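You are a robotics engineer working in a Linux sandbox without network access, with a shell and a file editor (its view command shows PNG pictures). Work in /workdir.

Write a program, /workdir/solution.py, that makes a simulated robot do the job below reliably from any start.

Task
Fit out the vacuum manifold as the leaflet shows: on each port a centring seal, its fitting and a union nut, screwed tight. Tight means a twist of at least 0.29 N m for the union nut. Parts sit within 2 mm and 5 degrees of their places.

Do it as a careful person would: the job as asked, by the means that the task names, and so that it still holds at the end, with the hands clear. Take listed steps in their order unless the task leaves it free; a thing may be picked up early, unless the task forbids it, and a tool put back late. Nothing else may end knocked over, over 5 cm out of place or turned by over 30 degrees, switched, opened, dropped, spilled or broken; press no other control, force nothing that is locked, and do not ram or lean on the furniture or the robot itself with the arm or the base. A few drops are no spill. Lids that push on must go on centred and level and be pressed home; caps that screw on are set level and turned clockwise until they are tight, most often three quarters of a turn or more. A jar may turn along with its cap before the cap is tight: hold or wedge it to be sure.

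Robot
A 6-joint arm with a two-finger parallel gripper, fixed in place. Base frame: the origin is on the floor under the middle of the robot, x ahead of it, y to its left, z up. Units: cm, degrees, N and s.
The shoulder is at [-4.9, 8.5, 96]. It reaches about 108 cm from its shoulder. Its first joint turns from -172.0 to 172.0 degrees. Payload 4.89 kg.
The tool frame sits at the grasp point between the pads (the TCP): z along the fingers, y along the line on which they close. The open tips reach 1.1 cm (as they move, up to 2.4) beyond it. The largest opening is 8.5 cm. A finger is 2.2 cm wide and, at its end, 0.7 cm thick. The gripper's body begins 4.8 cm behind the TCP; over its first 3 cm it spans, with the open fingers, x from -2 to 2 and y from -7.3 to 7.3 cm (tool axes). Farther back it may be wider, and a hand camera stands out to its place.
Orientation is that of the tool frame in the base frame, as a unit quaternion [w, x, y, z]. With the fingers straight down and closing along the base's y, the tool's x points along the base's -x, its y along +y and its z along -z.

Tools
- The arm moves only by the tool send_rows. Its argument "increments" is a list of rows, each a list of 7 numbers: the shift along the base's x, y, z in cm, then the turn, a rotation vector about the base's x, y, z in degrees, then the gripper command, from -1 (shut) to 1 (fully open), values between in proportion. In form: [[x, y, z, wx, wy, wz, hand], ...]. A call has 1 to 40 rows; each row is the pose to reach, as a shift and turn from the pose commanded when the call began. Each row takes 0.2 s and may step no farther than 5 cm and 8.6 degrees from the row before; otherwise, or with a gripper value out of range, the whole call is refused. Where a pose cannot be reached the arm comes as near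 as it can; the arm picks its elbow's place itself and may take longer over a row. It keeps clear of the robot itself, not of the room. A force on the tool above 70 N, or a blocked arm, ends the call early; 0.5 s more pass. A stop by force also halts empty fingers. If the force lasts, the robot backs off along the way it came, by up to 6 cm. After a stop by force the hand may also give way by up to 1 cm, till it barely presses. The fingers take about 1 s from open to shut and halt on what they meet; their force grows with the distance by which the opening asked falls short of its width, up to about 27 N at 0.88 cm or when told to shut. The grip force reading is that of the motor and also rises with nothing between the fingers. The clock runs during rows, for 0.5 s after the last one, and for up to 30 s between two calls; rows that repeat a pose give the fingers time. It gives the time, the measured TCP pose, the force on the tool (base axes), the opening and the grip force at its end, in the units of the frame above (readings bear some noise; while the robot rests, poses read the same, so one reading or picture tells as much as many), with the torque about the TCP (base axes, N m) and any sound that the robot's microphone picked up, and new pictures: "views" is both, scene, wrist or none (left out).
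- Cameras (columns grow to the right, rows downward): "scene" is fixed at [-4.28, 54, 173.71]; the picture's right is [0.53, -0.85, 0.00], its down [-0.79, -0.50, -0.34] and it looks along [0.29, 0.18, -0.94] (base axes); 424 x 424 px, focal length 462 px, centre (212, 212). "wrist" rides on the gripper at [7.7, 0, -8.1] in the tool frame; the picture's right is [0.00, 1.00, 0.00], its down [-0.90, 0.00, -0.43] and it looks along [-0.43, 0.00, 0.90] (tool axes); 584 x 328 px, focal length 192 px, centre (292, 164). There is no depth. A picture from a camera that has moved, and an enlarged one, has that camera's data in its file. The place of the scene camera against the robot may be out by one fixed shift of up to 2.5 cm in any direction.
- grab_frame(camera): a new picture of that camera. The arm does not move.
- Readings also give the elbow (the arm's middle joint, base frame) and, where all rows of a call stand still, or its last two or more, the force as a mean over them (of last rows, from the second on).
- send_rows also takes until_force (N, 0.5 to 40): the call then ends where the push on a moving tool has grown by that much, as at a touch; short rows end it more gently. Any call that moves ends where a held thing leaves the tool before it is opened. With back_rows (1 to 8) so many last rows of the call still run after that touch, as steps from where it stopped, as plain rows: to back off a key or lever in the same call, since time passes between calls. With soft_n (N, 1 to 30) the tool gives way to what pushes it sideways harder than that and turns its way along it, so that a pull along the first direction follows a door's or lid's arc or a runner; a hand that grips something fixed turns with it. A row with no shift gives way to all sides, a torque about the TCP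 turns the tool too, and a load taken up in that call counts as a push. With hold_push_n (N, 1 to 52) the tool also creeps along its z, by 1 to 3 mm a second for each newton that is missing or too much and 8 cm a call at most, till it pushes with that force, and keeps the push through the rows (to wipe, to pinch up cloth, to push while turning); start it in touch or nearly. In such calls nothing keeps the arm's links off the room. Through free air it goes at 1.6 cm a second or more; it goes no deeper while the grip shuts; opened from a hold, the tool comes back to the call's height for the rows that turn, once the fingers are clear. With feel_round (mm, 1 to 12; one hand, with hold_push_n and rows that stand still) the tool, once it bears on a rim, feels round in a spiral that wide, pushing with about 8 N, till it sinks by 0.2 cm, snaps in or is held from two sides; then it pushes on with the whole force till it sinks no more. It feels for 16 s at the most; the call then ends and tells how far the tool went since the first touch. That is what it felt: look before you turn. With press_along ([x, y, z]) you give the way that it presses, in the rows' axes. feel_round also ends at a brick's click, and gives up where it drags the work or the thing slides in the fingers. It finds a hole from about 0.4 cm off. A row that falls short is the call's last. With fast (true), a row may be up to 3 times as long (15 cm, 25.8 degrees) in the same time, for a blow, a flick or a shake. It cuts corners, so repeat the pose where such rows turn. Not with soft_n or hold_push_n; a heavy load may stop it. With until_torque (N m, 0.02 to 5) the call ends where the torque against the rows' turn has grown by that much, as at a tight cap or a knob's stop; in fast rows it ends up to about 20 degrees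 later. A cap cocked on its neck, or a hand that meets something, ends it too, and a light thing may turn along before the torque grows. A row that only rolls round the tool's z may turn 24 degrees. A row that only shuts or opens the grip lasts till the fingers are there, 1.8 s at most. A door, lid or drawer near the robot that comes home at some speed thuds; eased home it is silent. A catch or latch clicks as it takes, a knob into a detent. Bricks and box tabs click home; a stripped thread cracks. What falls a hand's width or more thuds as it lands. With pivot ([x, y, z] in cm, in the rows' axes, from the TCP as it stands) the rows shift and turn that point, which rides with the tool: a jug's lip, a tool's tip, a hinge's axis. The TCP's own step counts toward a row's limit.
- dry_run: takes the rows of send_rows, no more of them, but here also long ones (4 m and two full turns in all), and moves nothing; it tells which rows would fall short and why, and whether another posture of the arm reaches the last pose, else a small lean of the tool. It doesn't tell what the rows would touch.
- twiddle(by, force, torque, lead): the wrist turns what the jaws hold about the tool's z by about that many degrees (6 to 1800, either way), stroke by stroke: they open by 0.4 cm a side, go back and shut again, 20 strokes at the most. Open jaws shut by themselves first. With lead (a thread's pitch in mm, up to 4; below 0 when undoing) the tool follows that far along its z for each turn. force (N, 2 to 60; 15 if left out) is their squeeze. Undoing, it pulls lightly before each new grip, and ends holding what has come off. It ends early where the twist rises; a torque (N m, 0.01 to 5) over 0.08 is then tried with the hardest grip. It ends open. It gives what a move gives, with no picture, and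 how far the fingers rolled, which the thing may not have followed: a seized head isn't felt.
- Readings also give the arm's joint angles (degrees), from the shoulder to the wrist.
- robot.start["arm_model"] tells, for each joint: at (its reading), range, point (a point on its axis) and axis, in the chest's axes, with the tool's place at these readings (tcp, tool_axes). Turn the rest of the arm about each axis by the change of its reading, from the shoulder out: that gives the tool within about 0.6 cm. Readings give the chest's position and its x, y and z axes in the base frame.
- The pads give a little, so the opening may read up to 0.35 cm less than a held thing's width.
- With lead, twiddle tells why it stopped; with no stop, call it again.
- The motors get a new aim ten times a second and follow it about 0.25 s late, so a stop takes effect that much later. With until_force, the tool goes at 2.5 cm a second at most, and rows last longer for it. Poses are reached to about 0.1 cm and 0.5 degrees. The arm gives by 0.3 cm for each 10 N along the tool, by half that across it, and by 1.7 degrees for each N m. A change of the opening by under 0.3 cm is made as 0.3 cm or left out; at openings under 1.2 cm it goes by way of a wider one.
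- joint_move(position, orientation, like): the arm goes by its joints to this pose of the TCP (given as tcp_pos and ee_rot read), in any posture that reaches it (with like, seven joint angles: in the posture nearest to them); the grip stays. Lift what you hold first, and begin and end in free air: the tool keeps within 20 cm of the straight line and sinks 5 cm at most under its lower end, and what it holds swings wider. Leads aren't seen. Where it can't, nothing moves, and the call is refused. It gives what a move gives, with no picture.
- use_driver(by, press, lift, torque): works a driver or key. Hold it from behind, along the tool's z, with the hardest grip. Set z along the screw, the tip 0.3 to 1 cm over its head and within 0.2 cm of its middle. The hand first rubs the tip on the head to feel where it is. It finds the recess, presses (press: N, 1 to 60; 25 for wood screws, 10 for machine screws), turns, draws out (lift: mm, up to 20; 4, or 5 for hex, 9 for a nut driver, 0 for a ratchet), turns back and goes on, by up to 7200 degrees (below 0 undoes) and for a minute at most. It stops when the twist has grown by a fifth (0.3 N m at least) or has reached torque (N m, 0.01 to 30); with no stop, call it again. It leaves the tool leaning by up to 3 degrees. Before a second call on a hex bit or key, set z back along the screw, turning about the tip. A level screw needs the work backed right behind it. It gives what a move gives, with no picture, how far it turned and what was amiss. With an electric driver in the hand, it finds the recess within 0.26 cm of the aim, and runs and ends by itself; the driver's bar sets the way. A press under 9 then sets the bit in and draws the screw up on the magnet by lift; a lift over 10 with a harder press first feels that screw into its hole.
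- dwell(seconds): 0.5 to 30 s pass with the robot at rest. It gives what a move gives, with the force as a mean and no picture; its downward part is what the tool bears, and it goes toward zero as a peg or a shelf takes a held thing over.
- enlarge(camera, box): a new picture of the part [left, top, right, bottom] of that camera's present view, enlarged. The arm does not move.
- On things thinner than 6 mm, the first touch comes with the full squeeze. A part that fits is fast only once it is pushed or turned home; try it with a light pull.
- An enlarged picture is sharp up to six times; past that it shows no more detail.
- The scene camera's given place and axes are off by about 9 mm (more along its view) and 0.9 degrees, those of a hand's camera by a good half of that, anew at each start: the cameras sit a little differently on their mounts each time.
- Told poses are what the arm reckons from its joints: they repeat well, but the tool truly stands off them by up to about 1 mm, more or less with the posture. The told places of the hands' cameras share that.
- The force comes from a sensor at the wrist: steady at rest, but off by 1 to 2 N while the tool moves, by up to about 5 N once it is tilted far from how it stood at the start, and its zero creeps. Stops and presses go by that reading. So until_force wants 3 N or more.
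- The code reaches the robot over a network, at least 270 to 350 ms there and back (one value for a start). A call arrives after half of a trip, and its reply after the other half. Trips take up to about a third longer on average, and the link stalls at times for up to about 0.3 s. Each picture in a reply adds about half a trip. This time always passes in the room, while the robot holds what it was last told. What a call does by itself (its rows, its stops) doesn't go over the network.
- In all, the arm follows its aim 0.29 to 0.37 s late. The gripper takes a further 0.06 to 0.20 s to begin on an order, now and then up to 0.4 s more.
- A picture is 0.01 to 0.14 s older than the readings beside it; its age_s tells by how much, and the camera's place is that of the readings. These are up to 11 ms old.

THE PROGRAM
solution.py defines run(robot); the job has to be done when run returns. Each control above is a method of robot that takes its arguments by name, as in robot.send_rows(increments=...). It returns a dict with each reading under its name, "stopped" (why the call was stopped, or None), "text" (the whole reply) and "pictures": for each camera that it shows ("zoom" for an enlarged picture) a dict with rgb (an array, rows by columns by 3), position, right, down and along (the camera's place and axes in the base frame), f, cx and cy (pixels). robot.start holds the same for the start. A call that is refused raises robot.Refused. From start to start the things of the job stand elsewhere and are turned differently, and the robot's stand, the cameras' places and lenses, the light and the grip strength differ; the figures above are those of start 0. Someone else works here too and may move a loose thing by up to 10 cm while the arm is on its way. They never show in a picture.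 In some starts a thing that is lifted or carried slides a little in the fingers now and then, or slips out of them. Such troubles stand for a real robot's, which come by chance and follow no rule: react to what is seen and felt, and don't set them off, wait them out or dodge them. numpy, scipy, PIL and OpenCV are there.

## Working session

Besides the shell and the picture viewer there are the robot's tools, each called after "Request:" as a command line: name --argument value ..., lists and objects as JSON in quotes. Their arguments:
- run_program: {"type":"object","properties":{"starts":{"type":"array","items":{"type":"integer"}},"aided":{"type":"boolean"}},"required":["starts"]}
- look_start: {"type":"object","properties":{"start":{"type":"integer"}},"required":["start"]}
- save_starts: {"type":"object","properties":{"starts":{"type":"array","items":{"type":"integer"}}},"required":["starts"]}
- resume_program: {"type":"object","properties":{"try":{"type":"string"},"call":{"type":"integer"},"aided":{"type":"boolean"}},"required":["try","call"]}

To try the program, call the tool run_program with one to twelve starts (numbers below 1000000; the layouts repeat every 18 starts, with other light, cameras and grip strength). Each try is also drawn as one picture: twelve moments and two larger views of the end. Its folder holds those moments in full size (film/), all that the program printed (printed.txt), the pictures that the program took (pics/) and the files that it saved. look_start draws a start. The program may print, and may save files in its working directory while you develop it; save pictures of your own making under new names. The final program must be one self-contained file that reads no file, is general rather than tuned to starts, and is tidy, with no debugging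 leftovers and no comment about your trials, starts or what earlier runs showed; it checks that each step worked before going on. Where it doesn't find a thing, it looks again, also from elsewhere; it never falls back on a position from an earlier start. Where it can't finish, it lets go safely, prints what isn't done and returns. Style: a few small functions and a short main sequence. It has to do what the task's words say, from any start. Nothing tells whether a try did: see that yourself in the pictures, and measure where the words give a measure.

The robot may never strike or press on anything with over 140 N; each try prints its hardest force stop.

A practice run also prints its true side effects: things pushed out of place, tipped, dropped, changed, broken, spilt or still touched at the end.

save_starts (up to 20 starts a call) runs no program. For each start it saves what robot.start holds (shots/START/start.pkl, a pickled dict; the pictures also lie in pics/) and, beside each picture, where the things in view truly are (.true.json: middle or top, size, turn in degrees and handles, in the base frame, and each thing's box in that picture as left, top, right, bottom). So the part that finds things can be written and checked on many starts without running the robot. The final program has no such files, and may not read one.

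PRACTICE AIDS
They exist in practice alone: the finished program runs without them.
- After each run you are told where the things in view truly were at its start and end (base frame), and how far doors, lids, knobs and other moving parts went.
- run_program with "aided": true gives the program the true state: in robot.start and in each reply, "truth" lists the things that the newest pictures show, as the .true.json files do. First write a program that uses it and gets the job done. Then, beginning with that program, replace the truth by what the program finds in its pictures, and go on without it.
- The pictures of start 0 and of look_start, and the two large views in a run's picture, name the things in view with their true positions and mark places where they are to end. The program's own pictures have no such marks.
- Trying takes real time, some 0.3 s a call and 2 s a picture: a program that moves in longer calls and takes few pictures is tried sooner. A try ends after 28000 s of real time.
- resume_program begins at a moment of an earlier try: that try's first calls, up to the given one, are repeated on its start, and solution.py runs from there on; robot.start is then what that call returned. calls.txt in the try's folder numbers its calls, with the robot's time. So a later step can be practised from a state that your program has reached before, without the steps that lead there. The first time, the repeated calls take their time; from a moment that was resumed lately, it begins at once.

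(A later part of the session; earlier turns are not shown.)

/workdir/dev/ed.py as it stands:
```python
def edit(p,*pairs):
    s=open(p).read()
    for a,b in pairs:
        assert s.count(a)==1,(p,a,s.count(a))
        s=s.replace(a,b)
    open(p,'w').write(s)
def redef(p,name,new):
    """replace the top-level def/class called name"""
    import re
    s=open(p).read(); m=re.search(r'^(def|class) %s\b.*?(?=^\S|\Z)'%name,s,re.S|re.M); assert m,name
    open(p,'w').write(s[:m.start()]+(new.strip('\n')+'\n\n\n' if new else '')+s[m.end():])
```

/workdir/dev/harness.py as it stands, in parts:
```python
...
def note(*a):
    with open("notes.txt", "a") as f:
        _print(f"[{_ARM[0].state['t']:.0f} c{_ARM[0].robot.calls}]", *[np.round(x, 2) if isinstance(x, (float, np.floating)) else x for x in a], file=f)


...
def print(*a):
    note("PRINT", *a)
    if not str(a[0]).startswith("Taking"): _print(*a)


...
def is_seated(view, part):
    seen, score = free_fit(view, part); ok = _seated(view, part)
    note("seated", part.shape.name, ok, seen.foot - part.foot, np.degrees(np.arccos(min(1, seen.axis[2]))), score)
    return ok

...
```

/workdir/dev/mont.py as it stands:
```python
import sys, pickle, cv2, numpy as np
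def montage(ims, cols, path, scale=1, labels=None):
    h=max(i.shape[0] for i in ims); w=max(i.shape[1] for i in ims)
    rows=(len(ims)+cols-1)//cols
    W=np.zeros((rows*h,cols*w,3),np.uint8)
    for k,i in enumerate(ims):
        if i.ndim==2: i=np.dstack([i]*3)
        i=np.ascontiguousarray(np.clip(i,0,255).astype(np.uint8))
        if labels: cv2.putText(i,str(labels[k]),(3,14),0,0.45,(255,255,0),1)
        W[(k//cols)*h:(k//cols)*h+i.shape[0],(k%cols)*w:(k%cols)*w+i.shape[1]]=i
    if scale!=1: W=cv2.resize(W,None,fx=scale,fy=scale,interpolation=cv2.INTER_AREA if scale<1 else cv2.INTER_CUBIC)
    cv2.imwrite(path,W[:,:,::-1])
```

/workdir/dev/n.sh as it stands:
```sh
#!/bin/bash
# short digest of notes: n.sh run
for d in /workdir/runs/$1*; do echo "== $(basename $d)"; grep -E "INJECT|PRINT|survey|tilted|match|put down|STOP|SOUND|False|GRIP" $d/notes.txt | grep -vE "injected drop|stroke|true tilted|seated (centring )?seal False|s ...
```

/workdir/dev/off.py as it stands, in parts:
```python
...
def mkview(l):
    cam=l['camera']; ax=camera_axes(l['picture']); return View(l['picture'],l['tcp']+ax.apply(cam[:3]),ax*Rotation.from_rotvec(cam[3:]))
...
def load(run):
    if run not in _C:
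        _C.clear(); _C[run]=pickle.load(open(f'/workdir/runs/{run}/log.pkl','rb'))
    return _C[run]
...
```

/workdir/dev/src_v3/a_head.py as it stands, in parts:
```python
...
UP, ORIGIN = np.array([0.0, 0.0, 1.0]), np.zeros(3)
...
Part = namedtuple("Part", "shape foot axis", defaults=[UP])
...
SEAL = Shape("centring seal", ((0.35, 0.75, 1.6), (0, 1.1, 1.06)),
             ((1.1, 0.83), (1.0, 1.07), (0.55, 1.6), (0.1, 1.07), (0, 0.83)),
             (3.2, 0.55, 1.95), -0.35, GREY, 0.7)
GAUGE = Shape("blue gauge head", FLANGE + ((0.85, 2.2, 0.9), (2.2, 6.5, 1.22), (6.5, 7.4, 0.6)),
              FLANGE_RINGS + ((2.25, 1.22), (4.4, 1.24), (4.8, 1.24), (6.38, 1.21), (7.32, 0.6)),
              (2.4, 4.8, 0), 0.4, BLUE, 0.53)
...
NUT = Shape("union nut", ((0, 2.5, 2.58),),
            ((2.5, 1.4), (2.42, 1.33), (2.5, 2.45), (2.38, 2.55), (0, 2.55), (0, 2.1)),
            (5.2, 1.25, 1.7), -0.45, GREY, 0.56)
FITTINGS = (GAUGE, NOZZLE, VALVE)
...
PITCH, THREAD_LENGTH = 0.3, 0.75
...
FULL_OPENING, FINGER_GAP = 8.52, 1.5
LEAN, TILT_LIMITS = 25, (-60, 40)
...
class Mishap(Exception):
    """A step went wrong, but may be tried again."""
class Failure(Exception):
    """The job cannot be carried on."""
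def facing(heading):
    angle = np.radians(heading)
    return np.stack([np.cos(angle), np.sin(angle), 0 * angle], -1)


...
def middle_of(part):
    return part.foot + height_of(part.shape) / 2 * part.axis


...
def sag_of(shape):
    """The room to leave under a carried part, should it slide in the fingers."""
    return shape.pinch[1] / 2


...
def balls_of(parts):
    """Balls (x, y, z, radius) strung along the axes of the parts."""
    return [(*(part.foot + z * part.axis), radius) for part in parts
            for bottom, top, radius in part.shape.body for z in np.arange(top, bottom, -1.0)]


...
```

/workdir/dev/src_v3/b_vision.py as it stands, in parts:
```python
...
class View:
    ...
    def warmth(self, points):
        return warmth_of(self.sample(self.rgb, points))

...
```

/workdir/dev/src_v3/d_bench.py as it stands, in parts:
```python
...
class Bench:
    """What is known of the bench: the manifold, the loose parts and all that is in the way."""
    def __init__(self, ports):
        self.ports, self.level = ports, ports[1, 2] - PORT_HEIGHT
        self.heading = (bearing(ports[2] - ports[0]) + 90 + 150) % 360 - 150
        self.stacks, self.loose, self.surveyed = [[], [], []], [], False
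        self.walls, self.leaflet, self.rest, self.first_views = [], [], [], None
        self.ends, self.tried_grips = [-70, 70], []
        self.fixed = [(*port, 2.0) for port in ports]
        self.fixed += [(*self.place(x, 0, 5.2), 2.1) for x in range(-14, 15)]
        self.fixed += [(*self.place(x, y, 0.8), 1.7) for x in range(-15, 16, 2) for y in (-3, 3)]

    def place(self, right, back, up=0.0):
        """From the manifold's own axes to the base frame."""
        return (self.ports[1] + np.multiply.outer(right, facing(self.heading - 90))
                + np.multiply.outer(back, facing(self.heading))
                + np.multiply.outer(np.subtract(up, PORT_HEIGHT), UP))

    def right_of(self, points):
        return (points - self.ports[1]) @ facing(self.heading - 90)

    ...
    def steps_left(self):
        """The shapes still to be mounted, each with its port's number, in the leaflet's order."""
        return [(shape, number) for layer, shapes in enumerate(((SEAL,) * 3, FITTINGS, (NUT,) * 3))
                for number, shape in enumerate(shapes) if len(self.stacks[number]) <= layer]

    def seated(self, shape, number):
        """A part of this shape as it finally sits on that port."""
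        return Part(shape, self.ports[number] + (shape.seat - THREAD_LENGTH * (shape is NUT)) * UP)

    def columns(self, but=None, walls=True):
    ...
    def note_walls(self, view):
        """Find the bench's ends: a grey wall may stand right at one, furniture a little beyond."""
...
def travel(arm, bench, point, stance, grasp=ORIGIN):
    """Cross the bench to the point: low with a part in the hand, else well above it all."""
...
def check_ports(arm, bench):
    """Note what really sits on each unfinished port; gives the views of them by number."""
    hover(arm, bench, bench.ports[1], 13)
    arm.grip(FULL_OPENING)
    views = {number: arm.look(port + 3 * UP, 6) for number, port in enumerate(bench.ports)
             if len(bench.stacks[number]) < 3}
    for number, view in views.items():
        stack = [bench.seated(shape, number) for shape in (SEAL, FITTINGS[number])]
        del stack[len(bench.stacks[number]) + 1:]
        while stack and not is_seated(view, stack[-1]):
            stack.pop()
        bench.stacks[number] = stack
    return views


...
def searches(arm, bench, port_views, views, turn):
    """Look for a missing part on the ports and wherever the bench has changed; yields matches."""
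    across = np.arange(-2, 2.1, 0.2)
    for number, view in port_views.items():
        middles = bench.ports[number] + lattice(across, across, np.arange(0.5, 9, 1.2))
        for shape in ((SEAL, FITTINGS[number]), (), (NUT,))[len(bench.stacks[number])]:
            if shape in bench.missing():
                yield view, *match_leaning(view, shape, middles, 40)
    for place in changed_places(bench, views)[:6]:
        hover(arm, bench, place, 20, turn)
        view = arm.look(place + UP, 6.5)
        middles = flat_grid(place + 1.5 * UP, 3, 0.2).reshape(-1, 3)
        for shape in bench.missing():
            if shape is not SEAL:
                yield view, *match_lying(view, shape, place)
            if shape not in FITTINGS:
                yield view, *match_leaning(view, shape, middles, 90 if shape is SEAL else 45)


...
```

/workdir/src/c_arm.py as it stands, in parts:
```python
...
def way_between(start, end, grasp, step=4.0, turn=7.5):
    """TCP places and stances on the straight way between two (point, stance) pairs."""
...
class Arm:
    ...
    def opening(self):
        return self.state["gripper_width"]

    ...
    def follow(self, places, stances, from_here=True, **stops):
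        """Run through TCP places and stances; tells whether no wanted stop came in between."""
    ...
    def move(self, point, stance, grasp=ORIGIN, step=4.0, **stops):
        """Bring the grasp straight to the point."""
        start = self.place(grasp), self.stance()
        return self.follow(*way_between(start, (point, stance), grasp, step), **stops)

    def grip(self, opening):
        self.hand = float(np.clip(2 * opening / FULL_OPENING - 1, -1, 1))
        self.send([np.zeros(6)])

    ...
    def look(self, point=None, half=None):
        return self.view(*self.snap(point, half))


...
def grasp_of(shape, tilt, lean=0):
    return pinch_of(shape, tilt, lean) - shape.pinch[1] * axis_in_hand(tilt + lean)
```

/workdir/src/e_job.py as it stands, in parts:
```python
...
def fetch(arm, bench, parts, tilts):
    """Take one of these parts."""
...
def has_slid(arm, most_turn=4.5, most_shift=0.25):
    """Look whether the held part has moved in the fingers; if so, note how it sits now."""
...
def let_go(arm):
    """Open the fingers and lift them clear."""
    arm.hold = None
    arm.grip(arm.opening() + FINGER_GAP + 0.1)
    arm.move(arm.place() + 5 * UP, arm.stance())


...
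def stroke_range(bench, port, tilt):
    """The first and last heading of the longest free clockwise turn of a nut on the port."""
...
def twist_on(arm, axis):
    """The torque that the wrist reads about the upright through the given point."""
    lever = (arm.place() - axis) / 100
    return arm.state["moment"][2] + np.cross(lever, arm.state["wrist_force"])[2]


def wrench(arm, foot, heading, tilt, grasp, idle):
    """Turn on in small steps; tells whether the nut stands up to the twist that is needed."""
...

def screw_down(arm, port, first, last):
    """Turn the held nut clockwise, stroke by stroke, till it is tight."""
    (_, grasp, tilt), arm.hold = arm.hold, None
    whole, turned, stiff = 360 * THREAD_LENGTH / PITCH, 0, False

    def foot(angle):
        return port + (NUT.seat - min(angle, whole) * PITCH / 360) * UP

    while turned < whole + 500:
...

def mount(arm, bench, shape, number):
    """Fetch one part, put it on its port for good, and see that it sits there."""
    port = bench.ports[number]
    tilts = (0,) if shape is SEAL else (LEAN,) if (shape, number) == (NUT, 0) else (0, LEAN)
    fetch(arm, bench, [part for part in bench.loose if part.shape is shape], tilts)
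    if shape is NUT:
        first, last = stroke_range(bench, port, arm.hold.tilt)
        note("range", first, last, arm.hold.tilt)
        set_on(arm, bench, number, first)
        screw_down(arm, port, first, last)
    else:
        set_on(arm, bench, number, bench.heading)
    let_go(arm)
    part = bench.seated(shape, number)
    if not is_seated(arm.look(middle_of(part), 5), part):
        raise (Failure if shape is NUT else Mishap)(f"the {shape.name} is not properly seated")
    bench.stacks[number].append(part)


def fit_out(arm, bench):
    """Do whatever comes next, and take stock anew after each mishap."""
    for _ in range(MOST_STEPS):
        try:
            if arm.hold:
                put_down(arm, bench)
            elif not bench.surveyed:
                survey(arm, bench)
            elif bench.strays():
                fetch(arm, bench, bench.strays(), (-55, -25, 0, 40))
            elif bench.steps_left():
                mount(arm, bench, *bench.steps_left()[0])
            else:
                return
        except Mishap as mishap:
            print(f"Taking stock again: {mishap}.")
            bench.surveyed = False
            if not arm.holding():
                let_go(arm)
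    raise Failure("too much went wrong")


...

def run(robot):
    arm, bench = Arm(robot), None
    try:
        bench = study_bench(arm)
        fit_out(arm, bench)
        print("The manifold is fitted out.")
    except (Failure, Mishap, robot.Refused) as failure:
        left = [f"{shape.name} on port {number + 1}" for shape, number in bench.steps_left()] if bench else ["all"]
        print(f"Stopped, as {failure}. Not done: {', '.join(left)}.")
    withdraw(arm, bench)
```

```bash
cd /workdir && dev/n.sh 023 | grep -vE "survey 0 loose 9|fitted out|match no"; tail -32 runs/023_start67/notes.txt | cut -c1-170
```

```text
== 023_start58
[245 c135] STOP stopped in row 15: the held thing left the tool
[248 c135] PRINT stopped in row 15: the held thing left the tool.
[295 c161] match added red valve [21.24 71.04 75.58] [0.55 -0.83 -0.12] 1.06 pic 69
[295 c161] survey 0 loose 4 stacks [2, 2, 1]
[295 c161] GRIP red valve [19.71 73.36 75.91] [119.96 0.] room [1.22]
[308 c167] put down red valve [-13.01 52.01 75.91] [104.05 -1.9] -96.9
[373 c196] match added red valve [-12.32 49.27 75.58] [0.24 -0.96 -0.12] 1.08 pic 86
[373 c196] survey 0 loose 4 stacks [2, 2, 1]
[373 c196] GRIP red valve [-13. 51.96 75.91] [104.05 40.] room [8.25]
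[387 c202] put down red valve [-13.01 52.01 74.08] [104.05 -56.89] -56.89
[440 c230] survey 0 loose 4 stacks [2, 2, 1]
== 023_start59
[154 c88] STOP stopped in row 12: the held thing left the tool
[158 c88] PRINT stopped in row 12: the held thing left the tool.
[202 c114] survey 0 loose 7 stacks [1, 1, 0]
== 023_start62
[77 c49] match added nut [36.7 61.88 75.33] [0. 0. 1.] 0.73 pic 30
[211 c117] PRINT the fingers missed the nozzle.
[254 c142] survey 0 loose 5 stacks [2, 1, 1]
== 023_start63
== 023_start64
[241 c130] PRINT the red valve is no longer where it was.
[282 c153] survey 0 loose 4 stacks [2, 2, 1]
== 023_start65
[256 c132] PRINT the fingers missed the red valve.
[299 c155] survey 0 loose 4 stacks [2, 2, 1]
== 023_start66
== 023_start67
[296 c149] PRINT the nut is no longer where it was.
[337 c171] survey 0 loose 3 stacks [2, 2, 2]
[516 c236] STOP stopped in row 3: the force on the tool passed its limit at 70 N (the readings are from after the stop)
[518 c236] PRINT stopped in row 3: the force on the tool passed its limit at 70 N (the readings are from after the stop)
[557 c255] match added nut [2.83 67.24 83.52] [0.05 -0.14 0.99] 0.97 pic 78
[557 c255] survey 0 loose 2 stacks [3, 2, 2]
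[557 c255] GRIP nut [2.77 67.41 82.29] [107.65 0.] room [1.33]
[573 c261] put down nut [-6.1 54. 74.06] [96.44 0.] 0.0
[573 c262] STOP stopped in row 4: the held thing left the tool
[576 c262] PRINT stopped in row 4: the held thing left the tool.
[661 c295] survey 0 loose 1 stacks [3, 0, 2] missing ['seal', 'nozzle', 'nut']
[748 c327] survey 35 loose 1 stacks [3, 0, 2] missing ['seal', 'nozzle', 'nut']
[838 c358] survey -35 loose 1 stacks [3, 0, 2] missing ['seal', 'nozzle', 'nut']
[838 c358] PRINT Stopped, as a seal is nowhere to be seen. Not done: centring seal on port 2, nozzle on port 2, nut on p
== 023_start68
== 023_start69
[485 c223] grip union nut [29.53 60.33 74.06]  [63.92  0.  ] room [5.94]
[492 c226] confirm union nut [ 0.01 -0.07  0.02] [0.   0.02 1.  ] 1.12
[500 c229] range 150.1 -69.9 0.0
[507 c232] held union nut [-0.   -0.   -0.29] 0.2 0.89 0.89
[516 c234] gap union nut [0.02 0.01 0.33] [-0.5, 0.0, 0.4]
[516 c235] held union nut [ 0.05 -0.03 -0.33] 1.17 0.75 0.75
[516 c236] STOP stopped in row 3: the force on the tool passed its limit at 70 N (the readings are from after the stop); the commanded pose is now the measured one
[518 c236] PRINT Taking stock again: stopped in row 3: the force on the tool passed its limit at 70 N (the readings are from after the stop); the commanded pose is now th
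[527 c242] seated hose nozzle True [-0.06 -0.    0.12] 0.89 0.71
[527 c242] seated red vent valve True [-0.07  0.14  0.  ] 0.88 1.15
[557 c255] match added union nut [ 2.83 67.24 83.52] [ 0.05 -0.14  0.99] 0.97 pic 78
[557 c255] survey 0 loose 2 stacks [3, 2, 2] missing [] rest 120 pics 9
[557 c255] GRIP union nut [ 2.77 67.41 82.29]  [107.65   0.  ] room [1.33]
[566 c258] confirm union nut [ 0.08 -0.22  0.2 ] [ 0.01 -0.02  1.  ] 0.8
[573 c261] put down union nut [-6.1  54.   74.06] [96.44  0.  ] 0.0
[573 c262] STOP stopped in row 4: the held thing left the tool; the commanded pose is now the measured one
[576 c262] PRINT Taking stock again: stopped in row 4: the held thing left the tool; the commanded pose is now the measured one.
[584 c268] seated hose nozzle False [-0.04 -0.66  0.66] 5.75 0.69
[584 c268] seated centring seal False [-0.05  0.8  -1.64] 5.39 0.46
[584 c268] seated red vent valve True [-0.08  0.11 -0.02] 0.61 1.16
[661 c295] match no hose nozzle [ 2.28 65.66 92.75] [-0.3   0.06  0.95] 0.66 pic 88
[661 c295] match no union nut [15.86 68.32 76.64] [-1.    0.05  0.  ] 0.63 pic 104
[661 c295] survey 0 loose 1 stacks [3, 0, 2] missing ['centring seal', 'hose nozzle', 'union nut'] rest 123 pics 17
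[669 c299] seated centring seal False [-0.09  0.86 -1.63] 1.48 0.46
[669 c299] seated red vent valve True [-0.1   0.16 -0.06] 1.07 1.15
[748 c327] match no hose nozzle [ 2.9  66.65 86.53] [-0.    0.1   0.99] 0.67 pic 105
[748 c327] survey 35 loose 1 stacks [3, 0, 2] missing ['centring seal', 'hose nozzle', 'union nut'] rest 122 pics 18
[757 c331] seated centring seal False [ 0.19  0.67 -1.37] 10.78 0.36
[757 c331] seated red vent valve True [-0.07  0.14  0.03] 1.09 1.16
[838 c358] match no hose nozzle [ 2.88 66.63 86.69] [0.01 0.1  1.  ] 0.68 pic 123
[838 c358] survey -35 loose 1 stacks [3, 0, 2] missing ['centring seal', 'hose nozzle', 'union nut'] rest 117 pics 17
[838 c358] PRINT Stopped, as a centring seal is nowhere to be seen. Not done: centring seal on port 2, hose nozzle on port 2, union nut on port 2, union nut on port 3.
```

```bash
cd /workdir && python - <<'E'
exec(open('dev/ed.py').read())
edit('src/d_bench.py',
("""        self.stacks, self.loose, self.surveyed = [[], [], []], [], False
""","""        self.stacks, self.tight, self.loose, self.surveyed = [[], [], []], [], [], False
"""),
("""    def seated(self, shape, number):
        \"\"\"A part of this shape as it finally sits on that port.\"\"\"
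        return Part(shape, self.ports[number] + (shape.seat - THREAD_LENGTH * (shape is NUT)) * UP)
""","""    def slack_nuts(self):
        \"\"\"The numbers of the ports whose nut is on, but not yet tight.\"\"\"
        return [number for number, stack in enumerate(self.stacks)
                if len(stack) == 3 and number not in self.tight]

    def seated(self, shape, number):
        \"\"\"A part of this shape as it sits when set on that port.\"\"\"
        return Part(shape, self.ports[number] + shape.seat * UP)
"""),
("""        stack = [bench.seated(shape, number) for shape in (SEAL, FITTINGS[number])]
""","""        stack = [bench.seated(shape, number) for shape in (SEAL, FITTINGS[number], NUT)]
"""),
("""        for shape in ((SEAL, FITTINGS[number]), (), (NUT,))[len(bench.stacks[number])]:
""","""        for shape in ((SEAL, FITTINGS[number]), (), (NUT,), ())[len(bench.stacks[number])]:
"""))
redef('src/e_job.py','set_on','''def is_fast(arm):
    """Whether the held part stands up to a light pull."""
    return not arm.move(arm.place() + UP, arm.stance(), step=0.1, until_force=8)


def set_on(arm, bench, number):
    """Lower the held part onto the port till it sits."""
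    (shape, grasp, tilt), port = arm.hold, bench.ports[number]
    seat, stance = port + shape.seat * UP, (bench.heading, tilt)
    top = max((z for _, _, z, _ in balls_of(bench.stacks[number])), default=port[2])
    above = np.r_[port[:2], top + 1.2 + sag_of(shape)]
    travel(arm, bench, above, stance, grasp)
    for nudge in (ORIGIN, *0.12 * facing(bench.heading + np.array([0, 180, 90, 270]))):
        arm.move(above + nudge, stance, grasp)
        if has_slid(arm):
            raise Mishap(f"the {shape.name} slid in the fingers")
        if arm.move(seat + nudge + 1.1 * UP, stance, grasp, step=0.4, until_force=4):
            arm.move(seat + nudge - 0.5 * UP, stance, grasp, step=0.1, until_force=4)
        gap = arm.place(grasp)[2] - seat[2]
        note("gap", shape.name, arm.place(grasp) - seat, arm.state["wrist_force"])
        amiss = has_slid(arm) or gap < -0.3
        if (gap < 0.28 and not amiss) or (shape is NUT and is_fast(arm)):
            return
        if amiss:
            raise Mishap(f"the {shape.name} does not sit as it should")
    raise Mishap(f"the {shape.name} does not go onto its port")
''')
redef('src/e_job.py','screw_down','''def regrip(arm, foot, stance):
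    """Take the nut anew in this stance; gives the twist that the wrist reads with open fingers."""
    arm.grip(NUT.pinch[0] + FINGER_GAP)
    for _ in range(2):
        arm.move(foot, stance, grasp_of(NUT, stance[1]))
    idle = twist_on(arm, foot)
    arm.grip(0)
    if abs(arm.opening() - NUT.pinch[0]) > 0.45:
        raise Failure("a nut is no longer on its port")
    return idle


def screw_down(arm, port, first, last, tilt):
    """Turn the nut clockwise, stroke by stroke, till it is tight."""
    grasp, whole, turned, stiff = grasp_of(NUT, tilt), 360 * THREAD_LENGTH / PITCH, 0, False

    def foot(angle):
        return port + (NUT.seat - min(angle, whole) * PITCH / 360) * UP

    while turned < whole + 500:
        idle = regrip(arm, foot(turned), (first, tilt))
        if stiff and wrench(arm, foot(turned), first, tilt, grasp, idle):
            return
        quick = np.clip(whole - 25 - turned, 0, first - last)
        now, stiff = arm.stance()[0] if stiff else first, False
        for end, turn in ((first - quick, 7.5), (last, 1.0)):
            if now - end > 1 and not stiff:
                ends = [(foot(turned + first - heading), (heading, tilt)) for heading in (now, end)]
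                stiff = not arm.follow(*way_between(*ends, grasp, turn=turn), False, until_torque=0.25)
                now = end
        turned += first - arm.stance()[0]
        note("stroke", turned, stiff, arm.state["moment"], arm.state["wrist_force"], arm.state["gripper_width"])
    raise Failure("a nut does not get tight")


def tighten(arm, bench, number):
    """Screw down the nut that sits on this port, and see that it has gone all the way."""
    port, tilt = bench.ports[number], LEAN if FITTINGS[number] is GAUGE else 0
    first, last = stroke_range(bench, port, tilt)
    note("range", first, last, tilt)
    arm.grip(NUT.pinch[0] + FINGER_GAP)
    travel(arm, bench, port + 5 * UP, (first, tilt), grasp_of(NUT, tilt))
    screw_down(arm, port, first, last, tilt)
    let_go(arm)
    nut = Part(NUT, port + (NUT.seat - THREAD_LENGTH) * UP)
    if not is_seated(arm.look(middle_of(nut), 5), nut):
        raise Failure("a nut has jammed on its way down")
    bench.tight.append(number)
''')
redef('src/e_job.py','mount','''def mount(arm, bench, shape, number):
    """Fetch one part, put it on its port, and see that it sits there."""
    over_gauge = shape is NUT and FITTINGS[number] is GAUGE
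    tilts = (0,) if shape is SEAL else (LEAN,) if over_gauge else (0, LEAN)
    fetch(arm, bench, [part for part in bench.loose if part.shape is shape], tilts)
    set_on(arm, bench, number)
    let_go(arm)
    part = bench.seated(shape, number)
    if not is_seated(arm.look(middle_of(part), 5), part):
        raise Mishap(f"the {shape.name} is not properly seated")
    bench.stacks[number].append(part)
''')
edit('src/e_job.py',
("""            elif bench.steps_left():
""","""            elif bench.slack_nuts():
                tighten(arm, bench, bench.slack_nuts()[0])
            elif bench.steps_left():
"""),
("""        left = [f"{shape.name} on port {number + 1}" for shape, number in bench.steps_left()] if bench else ["all"]
        print(f"Stopped, as {failure}. Not done: {', '.join(left)}.")
""","""        print(f"Stopped, as {failure}. Not done: {undone(bench) if bench else 'any of it'}.")
"""),
("""def run(robot):
""","""def undone(bench):
    steps = [f"tightening the nut on port {number + 1}" for number in bench.slack_nuts()]
    steps += [f"the {shape.name} on port {number + 1}" for shape, number in bench.steps_left()]
    return ", ".join(steps)


def run(robot):
"""))
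E
sed -n '/^def is_fast/,/^def fit_out/p' src/e_job.py | grep -c def; dev/build.sh dev/harness.py
```

```text
13
1324 solution.py
```

Request:
run_program --starts '[67,63,70,71,72,73,74,75]' --aided true

```text
start 67: the program ran to its end; ended at 889 s after 388 calls; force stops 0; side effects: none; picture: runs/024_start67/film.png
truly, at the start (base frame, cm): centring seal middle [4.8, 52.1, 75.7], turned -9.0 degrees; blue gauge head middle [-30.1, 71.5, 77.7], turned 166.0 degrees; centring seal middle [11.2, 51.1, 75.7], turned -9.0 degrees; hose nozzle middle [-15.4, 51.9, 76.7], turned -105.0 degrees; centring seal middle [17.6, 50.0, 75.7], turned -9.0 degrees; red vent valve middle [-38.6, 72.8, 76.8], turned -98.0 degrees; union nut middle [29.8, 82.3, 75.2], turned 135.0 degrees; union nut middle [-2.6, 74.1, 75.2], turned 154.0 degrees; union nut middle [29.4, 67.2, 75.2], turned 142.0 degrees; seal rest middle [11.2, 51.1, 74.6], turned -9.0 degrees
truly, at the end (base frame, cm): blue gauge head middle [-7.1, 67.1, 86.9], turned 143.0 degrees; hose nozzle middle [3.0, 67.0, 85.9], turned -123.0 degrees; red vent valve middle [12.9, 67.1, 86.0], turned -127.0 degrees; union nut middle [3.0, 67.0, 82.8], turned -27.0 degrees; union nut middle [13.0, 67.0, 82.8], turned -27.0 degrees; union nut middle [-7.0, 67.0, 82.8], turned -12.0 degrees; seal rest middle [11.2, 51.0, 74.6], turned -9.0 degrees; leaflet middle [-9.0, 91.8, 87.3], turned -7.0 degrees
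The manifold is fitted out.

start 63: the program ran to its end; ended at 800 s after 375 calls; force stops 0; side effects: none; picture: runs/024_start63/film.png
truly, at the start (base frame, cm): centring seal middle [9.6, 63.9, 75.7], turned 9.0 degrees; blue gauge head middle [-19.5, 89.4, 77.7], turned -174.0 degrees; centring seal middle [16.0, 64.9, 75.7], turned 9.0 degrees; hose nozzle middle [-0.6, 63.6, 76.7], turned -80.0 degrees; centring seal middle [22.5, 65.8, 75.7], turned 9.0 degrees; red vent valve middle [-14.8, 79.5, 76.8], turned 41.0 degrees; union nut middle [9.6, 74.9, 75.2], turned 168.0 degrees; union nut middle [33.2, 63.9, 75.2], turned -138.0 degrees; union nut middle [37.4, 77.0, 75.2], turned 178.0 degrees
truly, at the end (base frame, cm): blue gauge head middle [3.0, 82.0, 86.9], turned 173.0 degrees; hose nozzle middle [13.0, 82.0, 85.9], turned -83.0 degrees; red vent valve middle [23.0, 82.0, 86.0], turned 21.0 degrees; union nut middle [23.0, 82.0, 82.8], turned -9.0 degrees; union nut middle [3.0, 82.0, 82.8], turned 71.0 degrees; union nut middle [13.0, 82.0, 82.8], turned 23.0 degrees; leaflet middle [10.4, 105.9, 87.3], turned 11.0 degrees; seal rest middle [16.0, 64.9, 74.6], turned 9.0 degrees
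The manifold is fitted out.

start 70: the program ran to its end; ended at 753 s after 331 calls; force stops 0; side effects: none; picture: runs/024_start70/film.png
truly, at the start (base frame, cm): centring seal middle [34.8, 49.9, 75.7], turned -46.0 degrees; blue gauge head middle [27.1, 55.7, 77.7], turned 143.0 degrees; centring seal middle [39.3, 45.3, 75.7], turned -46.0 degrees; hose nozzle middle [25.8, 63.7, 76.7], turned -161.0 degrees; centring seal middle [43.9, 40.7, 75.7], turned -46.0 degrees; red vent valve middle [18.8, 61.2, 76.8], turned 168.0 degrees; union nut middle [49.4, 22.0, 75.2], turned 121.0 degrees; union nut middle [80.1, 28.8, 75.2], turned -106.0 degrees; union nut middle [62.2, 21.6, 75.2], turned -18.0 degrees
truly, at the end (base frame, cm): blue gauge head middle [42.4, 52.3, 86.9], turned 123.0 degrees; hose nozzle middle [49.5, 45.3, 85.9], turned 174.0 degrees; red vent valve middle [56.5, 38.2, 86.0], turned 140.0 degrees; union nut middle [42.4, 52.3, 82.8], turned -37.0 degrees; union nut middle [49.5, 45.3, 82.8], turned 102.0 degrees; union nut middle [56.6, 38.2, 82.8], turned -171.0 degrees; seal rest middle [39.3, 45.3, 74.6], turned -46.0 degrees; leaflet middle [64.2, 65.9, 87.3], turned -51.0 degrees
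The manifold is fitted out.

start 71: the program ran to its end; ended at 772 s after 336 calls; force stops 0; side effects: none; picture: runs/024_start71/film.png
truly, at the start (base frame, cm): centring seal middle [32.4, 52.7, 75.7], turned -44.0 degrees; blue gauge head middle [53.2, 68.2, 77.7], turned 107.0 degrees; centring seal middle [37.1, 48.2, 75.7], turned -44.0 degrees; hose nozzle middle [45.4, 51.9, 76.7], turned 68.0 degrees; centring seal middle [41.7, 43.6, 75.7], turned -44.0 degrees; red vent valve middle [34.4, 80.9, 76.8], turned 179.0 degrees; union nut middle [48.6, 30.7, 75.2], turned -3.0 degrees; union nut middle [55.6, 37.4, 75.2], turned 51.0 degrees; union nut middle [86.3, 51.1, 75.2], turned -56.0 degrees
truly, at the end (base frame, cm): blue gauge head middle [46.0, 63.0, 86.9], turned 99.0 degrees; hose nozzle middle [53.1, 55.9, 85.9], turned 63.0 degrees; red vent valve middle [60.1, 48.8, 86.0], turned 157.0 degrees; union nut middle [46.0, 62.9, 82.8], turned -169.0 degrees; union nut middle [53.0, 55.9, 82.8], turned -117.0 degrees; union nut middle [60.1, 48.8, 82.8], turned 140.0 degrees; leaflet middle [64.4, 77.1, 87.3], turned -45.0 degrees; seal rest middle [37.1, 48.2, 74.6], turned -44.0 degrees
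The manifold is fitted out.

start 72: the program ran to its end; ended at 960 s after 440 calls; force stops 0; side effects: none; picture: runs/024_start72/film.png
truly, at the start (base frame, cm): centring seal middle [10.3, 62.6, 75.7], turned 35.0 degrees; blue gauge head middle [-12.7, 82.2, 77.7], turned -108.0 degrees; centring seal middle [15.6, 66.3, 75.7], turned 35.0 degrees; hose nozzle middle [18.5, 91.6, 76.7], turned 13.0 degrees; centring seal middle [21.0, 70.0, 75.7], turned 35.0 degrees; red vent valve middle [-9.0, 88.4, 76.8], turned -76.0 degrees; union nut middle [33.0, 74.4, 75.2], turned 49.0 degrees; union nut middle [35.1, 87.1, 75.2], turned -67.0 degrees; union nut middle [31.9, 63.4, 75.2], turned 13.0 degrees; seal rest middle [15.6, 66.3, 74.6], turned 35.0 degrees
truly, at the end (base frame, cm): blue gauge head middle [3.0, 82.0, 86.9], turned -117.0 degrees; hose nozzle middle [13.0, 82.0, 85.9], turned 74.0 degrees; red vent valve middle [23.0, 82.0, 86.0], turned -68.0 degrees; union nut middle [13.0, 82.0, 82.8], turned -126.0 degrees; union nut middle [23.0, 82.0, 82.8], turned 146.0 degrees; union nut middle [3.0, 82.0, 82.8], turned -145.0 degrees; leaflet middle [17.0, 108.4, 87.3], turned 8.0 degrees; seal rest middle [15.6, 66.3, 74.6], turned 35.0 degrees
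The manifold is fitted out.

start 73: the program ran to its end; ended at 810 s after 387 calls; force stops 0; side effects: none; picture: runs/024_start73/film.png
truly, at the start (base frame, cm): centring seal middle [6.6, 52.9, 75.7], turned -3.0 degrees; blue gauge head middle [-8.2, 87.1, 77.7], turned 92.0 degrees; centring seal middle [13.1, 52.6, 75.7], turned -3.0 degrees; hose nozzle middle [18.9, 57.6, 76.7], turned 93.0 degrees; centring seal middle [19.6, 52.3, 75.7], turned -3.0 degrees; red vent valve middle [-7.0, 47.3, 76.8], turned 87.0 degrees; union nut middle [47.1, 62.2, 75.2], turned -179.0 degrees; union nut middle [29.5, 45.4, 75.2], turned -151.0 degrees; union nut middle [34.5, 55.5, 75.2], turned -71.0 degrees; seal rest middle [13.1, 52.6, 74.6], turned -3.0 degrees
truly, at the end (base frame, cm): blue gauge head middle [8.0, 67.0, 86.9], turned 86.0 degrees; hose nozzle middle [18.0, 67.0, 85.9], turned 111.0 degrees; red vent valve middle [28.1, 67.1, 86.0], turned 78.0 degrees; union nut middle [28.0, 67.0, 82.8], turned 37.0 degrees; union nut middle [8.0, 67.0, 82.8], turned 63.0 degrees; union nut middle [18.0, 67.0, 82.8], turned 143.0 degrees; leaflet middle [22.1, 85.7, 87.3], turned -5.0 degrees; seal rest middle [13.1, 52.6, 74.6], turned -3.0 degrees
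The manifold is fitted out.

start 74: the program ran to its end; ended at 1235 s after 569 calls; force stops 0; side effects: none; picture: runs/024_start74/film.png
truly, at the start (base frame, cm): centring seal middle [29.4, 44.0, 75.7], turned -28.0 degrees; blue gauge head middle [57.6, 53.8, 77.7], turned 152.0 degrees; centring seal middle [35.2, 41.0, 75.7], turned -28.0 degrees; hose nozzle middle [29.4, 77.2, 76.7], turned 177.0 degrees; centring seal middle [40.9, 37.9, 75.7], turned -28.0 degrees; red vent valve middle [20.4, 78.0, 76.8], turned 165.0 degrees; union nut middle [48.5, 25.4, 75.2], turned 54.0 degrees; union nut middle [81.6, 39.3, 75.2], turned -138.0 degrees; union nut middle [57.8, 28.0, 75.2], turned 164.0 degrees; seal rest middle [35.2, 41.0, 74.6], turned -28.0 degrees
truly, at the end (base frame, cm): blue gauge head middle [42.4, 59.4, 86.9], turned 73.0 degrees; hose nozzle middle [49.5, 52.4, 85.9], turned 152.0 degrees; red vent valve middle [56.6, 45.2, 86.0], turned -137.0 degrees; union nut middle [42.4, 59.4, 82.8], turned -119.0 degrees; union nut middle [49.5, 52.3, 82.8], turned 61.0 degrees; union nut middle [56.6, 45.3, 82.8], turned 4.0 degrees; seal rest middle [35.2, 41.0, 74.6], turned -28.0 degrees; leaflet middle [58.2, 76.4, 87.3], turned -38.0 degrees
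The manifold is fitted out.

start 75: the program ran to its end; ended at 800 s after 363 calls; force stops 0; side effects: none; picture: runs/024_start75/film.png
truly, at the start (base frame, cm): centring seal middle [7.2, 53.0, 75.7], turned 22.0 degrees; blue gauge head middle [-10.4, 60.8, 77.7], turned -25.0 degrees; centring seal middle [13.2, 55.4, 75.7], turned 22.0 degrees; hose nozzle middle [-10.7, 53.7, 76.7], turned -137.0 degrees; centring seal middle [19.2, 57.8, 75.7], turned 22.0 degrees; red vent valve middle [11.8, 45.3, 76.8], turned -42.0 degrees; union nut middle [37.6, 56.1, 75.2], turned 82.0 degrees; union nut middle [29.0, 50.3, 75.2], turned 50.0 degrees; union nut middle [36.4, 64.9, 75.2], turned 19.0 degrees; seal rest middle [13.2, 55.4, 74.6], turned 22.0 degrees
truly, at the end (base frame, cm): blue gauge head middle [3.0, 67.1, 86.9], turned -36.0 degrees; hose nozzle middle [13.1, 67.0, 85.9], turned -158.0 degrees; red vent valve middle [23.0, 67.0, 86.0], turned -22.0 degrees; union nut middle [23.0, 67.0, 83.6], turned 169.0 degrees; union nut middle [3.0, 67.0, 82.8], turned -101.0 degrees; union nut middle [13.0, 67.0, 82.8], turned -76.0 degrees; leaflet middle [13.6, 89.0, 87.3], turned -2.0 degrees
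Stopped, as there is no room to turn the nut. Not done: tightening the nut on port 3.
```

```bash
cd /workdir && dev/n.sh 024 | grep -vE "survey 0 loose 9|fitted out|match no"; grep -hE "range" runs/024*/notes.txt | awk '{printf "%s/%s ", $4,$5} NR%3==0{print ""}'; grep -hE "twists" runs/024*/notes.txt | cut -c1-100|awk '{printf "%s ", $NF}'; echo; grep -E "seated union" runs/024*/notes.txt | awk '{print $NF}' | sort -n | head -5;  grep -E "gap union" runs/024_start67/notes.txt; grep -hE "range" runs/02[23]_start57/notes.txt
```

```text
== 024_start63
== 024_start67
[309 c152] PRINT the nut slid in the fingers.
[309 c152] put down nut [-6.12 54.02 74.07] [96.47 24.24] 24.24
[309 c153] STOP stopped in row 13: the held thing left the tool
[314 c153] PRINT stopped in row 13: the held thing left the tool.
[323 c160] seated nut False [-0.93 0.2 -1.45] 9.22 0.48
[323 c160] seated nut False [-0.56 0.09 -0.15] 7.02 0.3
[323 c160] seated nut False [0.61 -0.01 -0.81] 11.52 0.39
[356 c175] survey 0 loose 3 stacks [2, 2, 2]
[529 c243] STOP stopped in row 11: the held thing left the tool
[533 c243] PRINT stopped in row 11: the held thing left the tool.
[541 c249] seated nut False [-0.26 0.41 -0.47] 7.54 0.3
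[541 c249] seated nut False [0.79 0.06 -1.15] 9.98 0.39
[572 c263] survey 0 loose 2 stacks [3, 2, 2]
== 024_start70
== 024_start71
== 024_start72
[256 c135] PRINT the red valve slid in the fingers.
[256 c135] put down red valve [4.06 68.93 74.05] [86.63 22.44] 22.44
[277 c145] seated nut False [-0.16 0.08 -0.73] 0.0 0.43
[277 c145] seated nut False [-0.21 0.51 -1.17] 4.05 0.27
[309 c161] survey 0 loose 4 stacks [2, 2, 1]
[348 c179] PRINT the nut is no longer where it was.
[357 c186] seated nut False [-0.74 -0.03 -1.5] 7.66 0.47
[357 c186] seated nut False [0.35 0.42 -0.68] 4.23 0.26
[357 c186] seated nut False [0.91 0.45 -0.99] 12.08 0.38
[388 c201] survey 0 loose 3 stacks [2, 2, 2]
[409 c210] PRINT the nut slid in the fingers.
[409 c210] put down nut [4.06 68.93 74.05] [86.63 24.36] 24.36
[430 c220] seated nut False [-0.72 -0.27 -1.62] 12.75 0.5
[430 c220] seated nut False [-0.41 0.48 -1.28] 0.79 0.28
[430 c220] seated nut False [0.84 0.57 -1.09] 11.8 0.35
[460 c235] survey 0 loose 3 stacks [2, 2, 2]
== 024_start73
== 024_start74
[184 c104] STOP stopped in row 9: the held thing left the tool
[187 c104] PRINT stopped in row 9: the held thing left the tool.
[238 c130] match added blue gauge [53.76 63.87 75.54] [-0.98 0.14 -0.1] 1.17 pic 60
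[238 c130] survey 0 loose 6 stacks [1, 1, 1]
[238 c130] GRIP blue gauge [57.4 63.34 75.91] [-12.18 40.] room [0.25]
[255 c136] put down blue gauge [25.47 53.77 74.05] [64.65 -55.75] -55.75
[314 c165] survey 0 loose 6 stacks [1, 1, 1]
[332 c172] STOP stopped in row 10: the held thing left the tool
[336 c172] PRINT stopped in row 10: the held thing left the tool.
[379 c197] survey 0 loose 6 stacks [1, 1, 1]
[463 c234] STOP stopped in row 8: the held thing left the tool
[465 c234] PRINT stopped in row 8: the held thing left the tool.
[475 c241] seated nut False [-0.5 0.54 -1.76] 6.62 0.46
[475 c241] seated nut False [0.59 0.6 -1.51] 9.42 0.3
[508 c257] survey 0 loose 4 stacks [2, 2, 1]
[526 c264] STOP stopped in row 22: the held thing left the tool
[532 c264] PRINT stopped in row 22: the held thing left the tool.
[540 c271] seated nut False [-0.5 0.62 -1.77] 6.9 0.47
[540 c271] seated nut False [0.67 0.63 -1.7] 8.76 0.31
[573 c287] survey 0 loose 4 stacks [2, 2, 1]
[614 c305] PRINT the nut is no longer where it was.
[622 c312] seated nut False [-0.46 0.59 -1.79] 5.44 0.48
[622 c312] seated nut False [0.52 0.38 -0.61] 9.89 0.31
[622 c312] seated nut False [0.44 -0.44 -0.2] 11.98 0.39
[654 c327] survey 0 loose 3 stacks [2, 2, 2]
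[669 c334] STOP stopped in row 9: the held thing left the tool
[672 c334] PRINT stopped in row 9: the held thing left the tool.
[680 c341] seated nut False [-0.51 0.63 -1.75] 6.8 0.45
[680 c341] seated nut False [0.52 0.42 -0.68] 10.25 0.32
[680 c341] seated nut False [-0.05 -0.37 0.28] 7.82 0.39
[712 c356] survey 0 loose 3 stacks [2, 2, 2]
[888 c429] STOP stopped in row 10: the held thing left the tool
[891 c429] PRINT stopped in row 10: the held thing left the tool.
[900 c435] seated nut False [0.21 0.42 0.] 10.9 0.31
[900 c435] seated nut False [0.81 -0.35 -0.52] 15.79 0.4
[929 c449] survey 0 loose 2 stacks [3, 2, 2]
== 024_start75
[224 c121] PRINT the nozzle slid in the fingers.
[224 c121] put down nozzle [-5.02 54.11 74.05] [95.3 0.] 0.0
[245 c131] seated nut False [-0.73 -0.11 -1.5] 11.06 0.47
[278 c148] survey 0 loose 5 stacks [2, 1, 1]
[365 c187] PRINT the nut slid in the fingers.
[365 c187] put down nut [24.97 50.98 74.05] [63.91 24.1] 24.1
[387 c197] seated nut False [-0.57 -0.2 -1.13] 10.28 0.45
[387 c197] seated nut False [0.35 0.35 -0.27] 7.17 0.29
[387 c197] seated nut False [0.74 -0.04 -1.38] 8.44 0.39
[416 c212] survey 0 loose 3 stacks [2, 2, 2]
[797 c362] PRINT Stopped, as there is no room to turn the nut. Not done: tightening the nut on port 3.
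150.2/-19.8 150.2/-79.8 150.2/-89.8 
150.04/-59.96 150.04/-69.96 150.04/-79.96 
104.95/-105.05 104.95/-125.05 104.95/-135.05 
104.8/-105.2 104.8/-115.2 104.8/-125.2 
150.28/-19.72 150.28/-79.72 150.28/-89.72 
149.95/-70.05 149.95/-90.05 149.95/-90.05 
104.91/-105.09 104.91/-115.09 104.91/-125.09 
149.75/-70.25 149.75/-80.25 0.47] 0. 0. 0.33] 0.35] 0.47] 0.67] 0.51] [0.46] 0.52] ] 0.46] 0.44] 0.35] ] 0.59] 0.45] 0. 0.04] 0. 0. ] [0.48] 0.36] 0.34] 0.47] [0.48] 0.49] 0.53] 
0.26
0.27
0.28
0.29
0.3
[389 c186] gap union nut [ 0.03 -0.03  0.03] [-0.3, 0.3, -0.2]
[602 c274] gap union nut [ 0.02 -0.01 -0.04] [0.3, 0.6, -2.2]
[764 c339] gap union nut [0.05 0.01 0.05] [-0.8, -0.6, -1.5]
[517 c265] range 150.15 -69.85 25.0
[662 c316] range 140.15 20.15 25.0
[836 c378] range 90.15 20.15 25.0
```

```bash
cd /workdir && grep -hE "twists" runs/024*/notes.txt | sed 's/  */ /g' | cut -c1-130 | head -40; python - <<'E'
exec(open('/workdir/dev/off.py').read())
for run in ('024_start75','022_start57'):
    d=load(run); e=d['extra']; b=Bench(e['ports']); b.walls=e['walls']; b.leaflet=[tuple(x) for x in e['leaflet']]
    print(run,'walls',[(b.right_of(np.array(w[:3]))) for w in b.walls], 'leaflet',e['leaflet'][[0,-1]])
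    for n in range(3):
        try: print(stroke_range(b,b.ports[n],0))
        except Failure as f: print(f)
E
```

```text
[420 c205] twists [0.37 0.47]
[588 c276] twists [ 0.27 0.37 0.4 0.33 0.32 0.23 0.25 0.25 0.21 0.17 0.17 0.13 0.09 0.01 -0. 0.15]
[631 c298] twists [ 0.05 0.2 0.23 0.36 0.28 0.41 0.31 0.29 0.26 0.2 0.18 0.12 0.1 0.04 -0.01 0.03]
[645 c308] twists [0.03 0.1 0.43 0.38 0.33]
[795 c371] twists [0.21 0.19 0.16 0.12 0.09 0.05 0.04 0.24 0.34 0.35 0.35]
[511 c233] twists [0.39 0.39 0.47]
[731 c325] twists [0.31 0.16 0.2 0.2 0.41 0.36 0.67]
[883 c384] twists [0.31 0.2 0.14 0.16 0.43 0.51]
[429 c199] twists [0.46]
[588 c262] twists [0.34 0.26 0.23 0.2 0.19 0.14 0.13 0.07 0.25 0.52]
[747 c327] twists [0.37 0.31 0.32 0.28 0.28 0.16 0.18 0.12 0.1 0.11 0.23 0.38 0.5 ]
[449 c210] twists [0.24 0.25 0.25 0.21 0.2 0.08 0.06 0.03 0.02 0.28 0.39 0.36 0.46]
[612 c275] twists [0.06 0.06 0.04 0.19 0.33 0.4 0.44]
[765 c332] twists [0.32 0.38 0.42 0.35]
[636 c307] twists [0.42 0.32 0.3 0.25 0.23 0.09 0.09 0.11 0.29 0.18 0.7 ]
[799 c373] twists [0.25 0.32 0.35 0.3 0.26 0.26 0.18 0.09 0.07 0.04 0.2 0.28 0.59]
[955 c436] twists [0.38 0.36 0.33 0.26 0.25 0.21 0.22 0.08 0.03 0.25 0.45]
[351 c183] twists [ 0. 0.02 0.08 0.04 0.03 0.03 0.02 0.01 -0. -0. 0.03 0.06 -0.02 0.07 0.06 0.07]
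[408 c211] twists [0.02 0.03 0.03 0.03 0. 0.08 0.06 0.04 0.01 0.01 0.06 0.07 0.06 0.06 0.01 0.04]
[445 c232] twists [ 0.05 0.04 -0.09 -0.09 0.04 0.01 0.06 0.04 -0.02 -0.04 -0.07 -0.03 -0.05 0.02 0.01 -0.01]
[481 c253] twists [-0.04 0.09 0.1 0.09 0.06 -0. 0.01 0.05 -0.05 0.02 0.02 0.09 -0.01 0.03 -0.01 -0.07]
[510 c266] twists [0.21 0.12 0.1 0.09 0.34 0.42 0.4 ]
[648 c319] twists [0.48]
[804 c383] twists [ 0.2 0.21 0.16 0.08 0. -0.02 0.23 0.4 0.38 0.3 0.31 0.36]
[870 c419] twists [0.33 0.36 0.33 0.29 0.24 0.2 0.42 0.34]
[1086 c511] twists [0.42 0.25 0.41 0.33 0.28 0.15 0.47]
[1229 c565] twists [0.48]
[582 c278] twists [0.32 0.31 0.2 0.22 0.12 0.14 0.11 0.07 0.12 0.44 0.49]
[748 c342] twists [0.26 0.18 0.15 0.06 0.05 0. 0.26 0.41 0.53]
024_start75 walls [np.float64(-1047.5), np.float64(1024.5000000000002)] leaflet [[ -7.36  81.13  75.55   1.1 ]
 [ 34.15  93.29 101.55   1.1 ]]
(np.float64(149.75333525526895), np.float64(-70.24666474473105))
(np.float64(149.75333525526895), np.float64(-80.24666474473105))
there is no room to turn the nut
022_start57 walls [np.float64(-1048.0), np.float64(1024.0)] leaflet [[ -7.52  80.96  75.53   1.1 ]
 [ 33.9   93.41 101.53   1.1 ]]
(np.float64(150.15168930217197), np.float64(-69.84831069782803))
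(np.float64(150.15168930217197), np.float64(-79.84831069782803))
there is no room to turn the nut
```

```bash
cd /workdir && cat > dev/b12.py <<'E'
exec(open('/workdir/dev/off.py').read())
import os
from scipy.ndimage import median_filter
rows=[]
for r in sorted(glob.glob('/workdir/runs/0[12]*')):
    run=os.path.basename(r)
    if not os.path.exists(r+'/log.pkl') or int(run[:3])<16: continue
    d=load(run); L=[l for l in d['log'] if l['tag']=='study_bench']
    if not L or 'ports' not in d['extra']: continue
    v=mkview(L[0]); b=Bench(d['extra']['ports']); b.note_walls(v)
    out, back = np.meshgrid(np.arange(20, 70, 0.5), np.arange(-12, 5))
    new=[]
    for side in (-1,1):
        w=np.median(v.warmth(b.place(side*out,back)),axis=0)
        w2=median_filter(np.r_[np.full(20,np.median(w[:20])),w],29,mode='nearest')[20:]
        drop=w2[:-4]-w2[4:]; s=np.flatnonzero(np.abs(drop)>0.1)[:1]
        new.append((float(out[0,s[0]+4]),round(float(drop[s[0]]),2)) if len(s) else None)
    rows.append((int(run.split('start')[1])%18,run,[float(e) for e in b.ends],new))
for r in sorted(rows): print(*r)
E
python dev/b12.py
```

```text
0 017_start0 [-47.5, 41.5] [(47.5, 0.18), (61.0, 0.35)]
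0 021_start54 [-47.5, 41.5] [(47.5, 0.18), (61.5, 0.35)]
0 024_start72 [-48.0, 59.0] [(48.0, 0.21), (59.0, 0.28)]
1 021_start55 [-47.5, 41.5] [(47.5, 0.13), (63.0, 0.41)]
1 024_start73 [-48.0, 41.5] [(48.0, 0.23), (61.5, 0.41)]
2 021_start56 [-48.0, 41.5] [(48.0, 0.24), (60.0, 0.28)]
2 024_start74 [-47.5, 41.5] [(47.5, 0.12), (63.5, 0.42)]
3 018_start21 [-47.5, 24.5] [(47.5, 0.13), (59.5, 0.41)]
3 022_start57 [-48.0, 24.0] [(48.0, 0.22), (60.0, 0.38)]
3 024_start75 [-47.5, 24.5] [(47.5, 0.15), (61.5, 0.46)]
4 018_start22 [-48.0, 41.5] [(48.0, 0.21), (41.5, -0.11)]
4 019_start40 [-48.0, 60.0] [(48.0, 0.2), (60.0, 0.38)]
4 022_start58 [-48.0, 60.5] [(48.0, 0.23), (60.5, 0.35)]
4 023_start58 [-47.5, 59.5] [(47.5, 0.11), (59.5, 0.35)]
5 018_start23 [-48.0, 41.0] [(48.0, 0.19), (60.0, 0.43)]
5 019_start41 [-47.5, 42.5] [(47.5, 0.11), (60.0, 0.46)]
5 022_start59 [-47.5, 41.5] [(47.5, 0.13), (61.0, 0.43)]
5 023_start59 [-47.5, 41.5] [(47.5, 0.12), (61.5, 0.44)]
6 019_start42 [-47.5, 23.5] [(47.5, 0.16), (60.5, 0.38)]
6 022_start60 [-48.0, 23.0] [(48.0, 0.24), (60.0, 0.34)]
7 018_start25 [-47.5, 41.5] [(47.5, 0.17), (58.0, 0.36)]
7 019_start43 [-48.0, 41.0] [(48.0, 0.23), (60.0, 0.38)]
7 022_start61 [-48.0, 41.5] [(48.0, 0.23), (58.5, 0.39)]
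8 018_start26 [-48.0, 41.5] [(48.0, 0.22), (61.5, 0.36)]
8 020_start44 [-47.5, 41.5] [(47.5, 0.13), (60.5, 0.4)]
8 021_start44 [-47.5, 41.5] [(47.5, 0.16), (60.5, 0.4)]
8 023_start62 [-48.0, 41.0] [(48.0, 0.22), (61.5, 0.48)]
9 020_start45 [-47.5, 41.5] [(47.5, 0.12), (60.0, 0.38)]
9 023_start63 [-48.0, 41.5] [(48.0, 0.21), (60.5, 0.43)]
9 024_start63 [-48.0, 41.0] [(48.0, 0.2), (59.5, 0.43)]
10 020_start46 [-48.0, 41.0] [(48.0, 0.24), (61.0, 0.43)]
10 023_start64 [-48.0, 41.5] [(48.0, 0.22), (60.0, 0.4)]
11 020_start47 [-47.5, 41.5] [(47.5, 0.14), (62.0, 0.42)]
11 023_start65 [-47.5, 41.5] [(47.5, 0.15), (59.0, 0.45)]
12 020_start48 [-48.0, 43.0] [(48.0, 0.21), (60.5, 0.27)]
12 023_start66 [-47.5, 41.5] [(47.5, 0.17), (64.0, 0.4)]
13 020_start49 [-47.5, 43.0] [(47.5, 0.11), (58.5, 0.22)]
13 021_start49 [-47.5, 43.0] [(47.5, 0.11), (59.5, 0.24)]
13 022_start49 [-48.0, 43.5] [(48.0, 0.21), (58.5, 0.23)]
13 023_start67 [-48.0, 61.5] [(48.0, 0.21), (61.5, 0.34)]
13 024_start67 [-47.5, 61.5] [(47.5, 0.1), (61.5, 0.31)]
14 018_start32 [-47.5, 41.5] [(47.5, 0.16), (60.5, 0.43)]
14 020_start50 [-47.5, 42.0] [(47.5, 0.18), (61.0, 0.37)]
14 023_start68 [-47.5, 60.5] [(47.5, 0.15), (60.5, 0.4)]
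15 020_start51 [-47.5, 41.5] [(47.5, 0.14), (62.0, 0.39)]
15 021_start51 [-47.5, 41.5] [(47.5, 0.15), (62.0, 0.38)]
15 023_start69 [-47.5, 41.5] [(47.5, 0.15), (60.0, 0.38)]
16 017_start16 [-47.5, 41.5] [(47.5, 0.1), (59.5, 0.36)]
16 021_start52 [-48.0, 59.5] [(48.0, 0.23), (59.5, 0.33)]
16 024_start70 [-48.0, 41.0] [(48.0, 0.23), (61.0, 0.34)]
17 021_start53 [-48.0, 41.5] [(48.0, 0.23), (61.0, 0.39)]
17 024_start71 [-47.5, 41.5] [(47.5, 0.12), (61.0, 0.38)]
```

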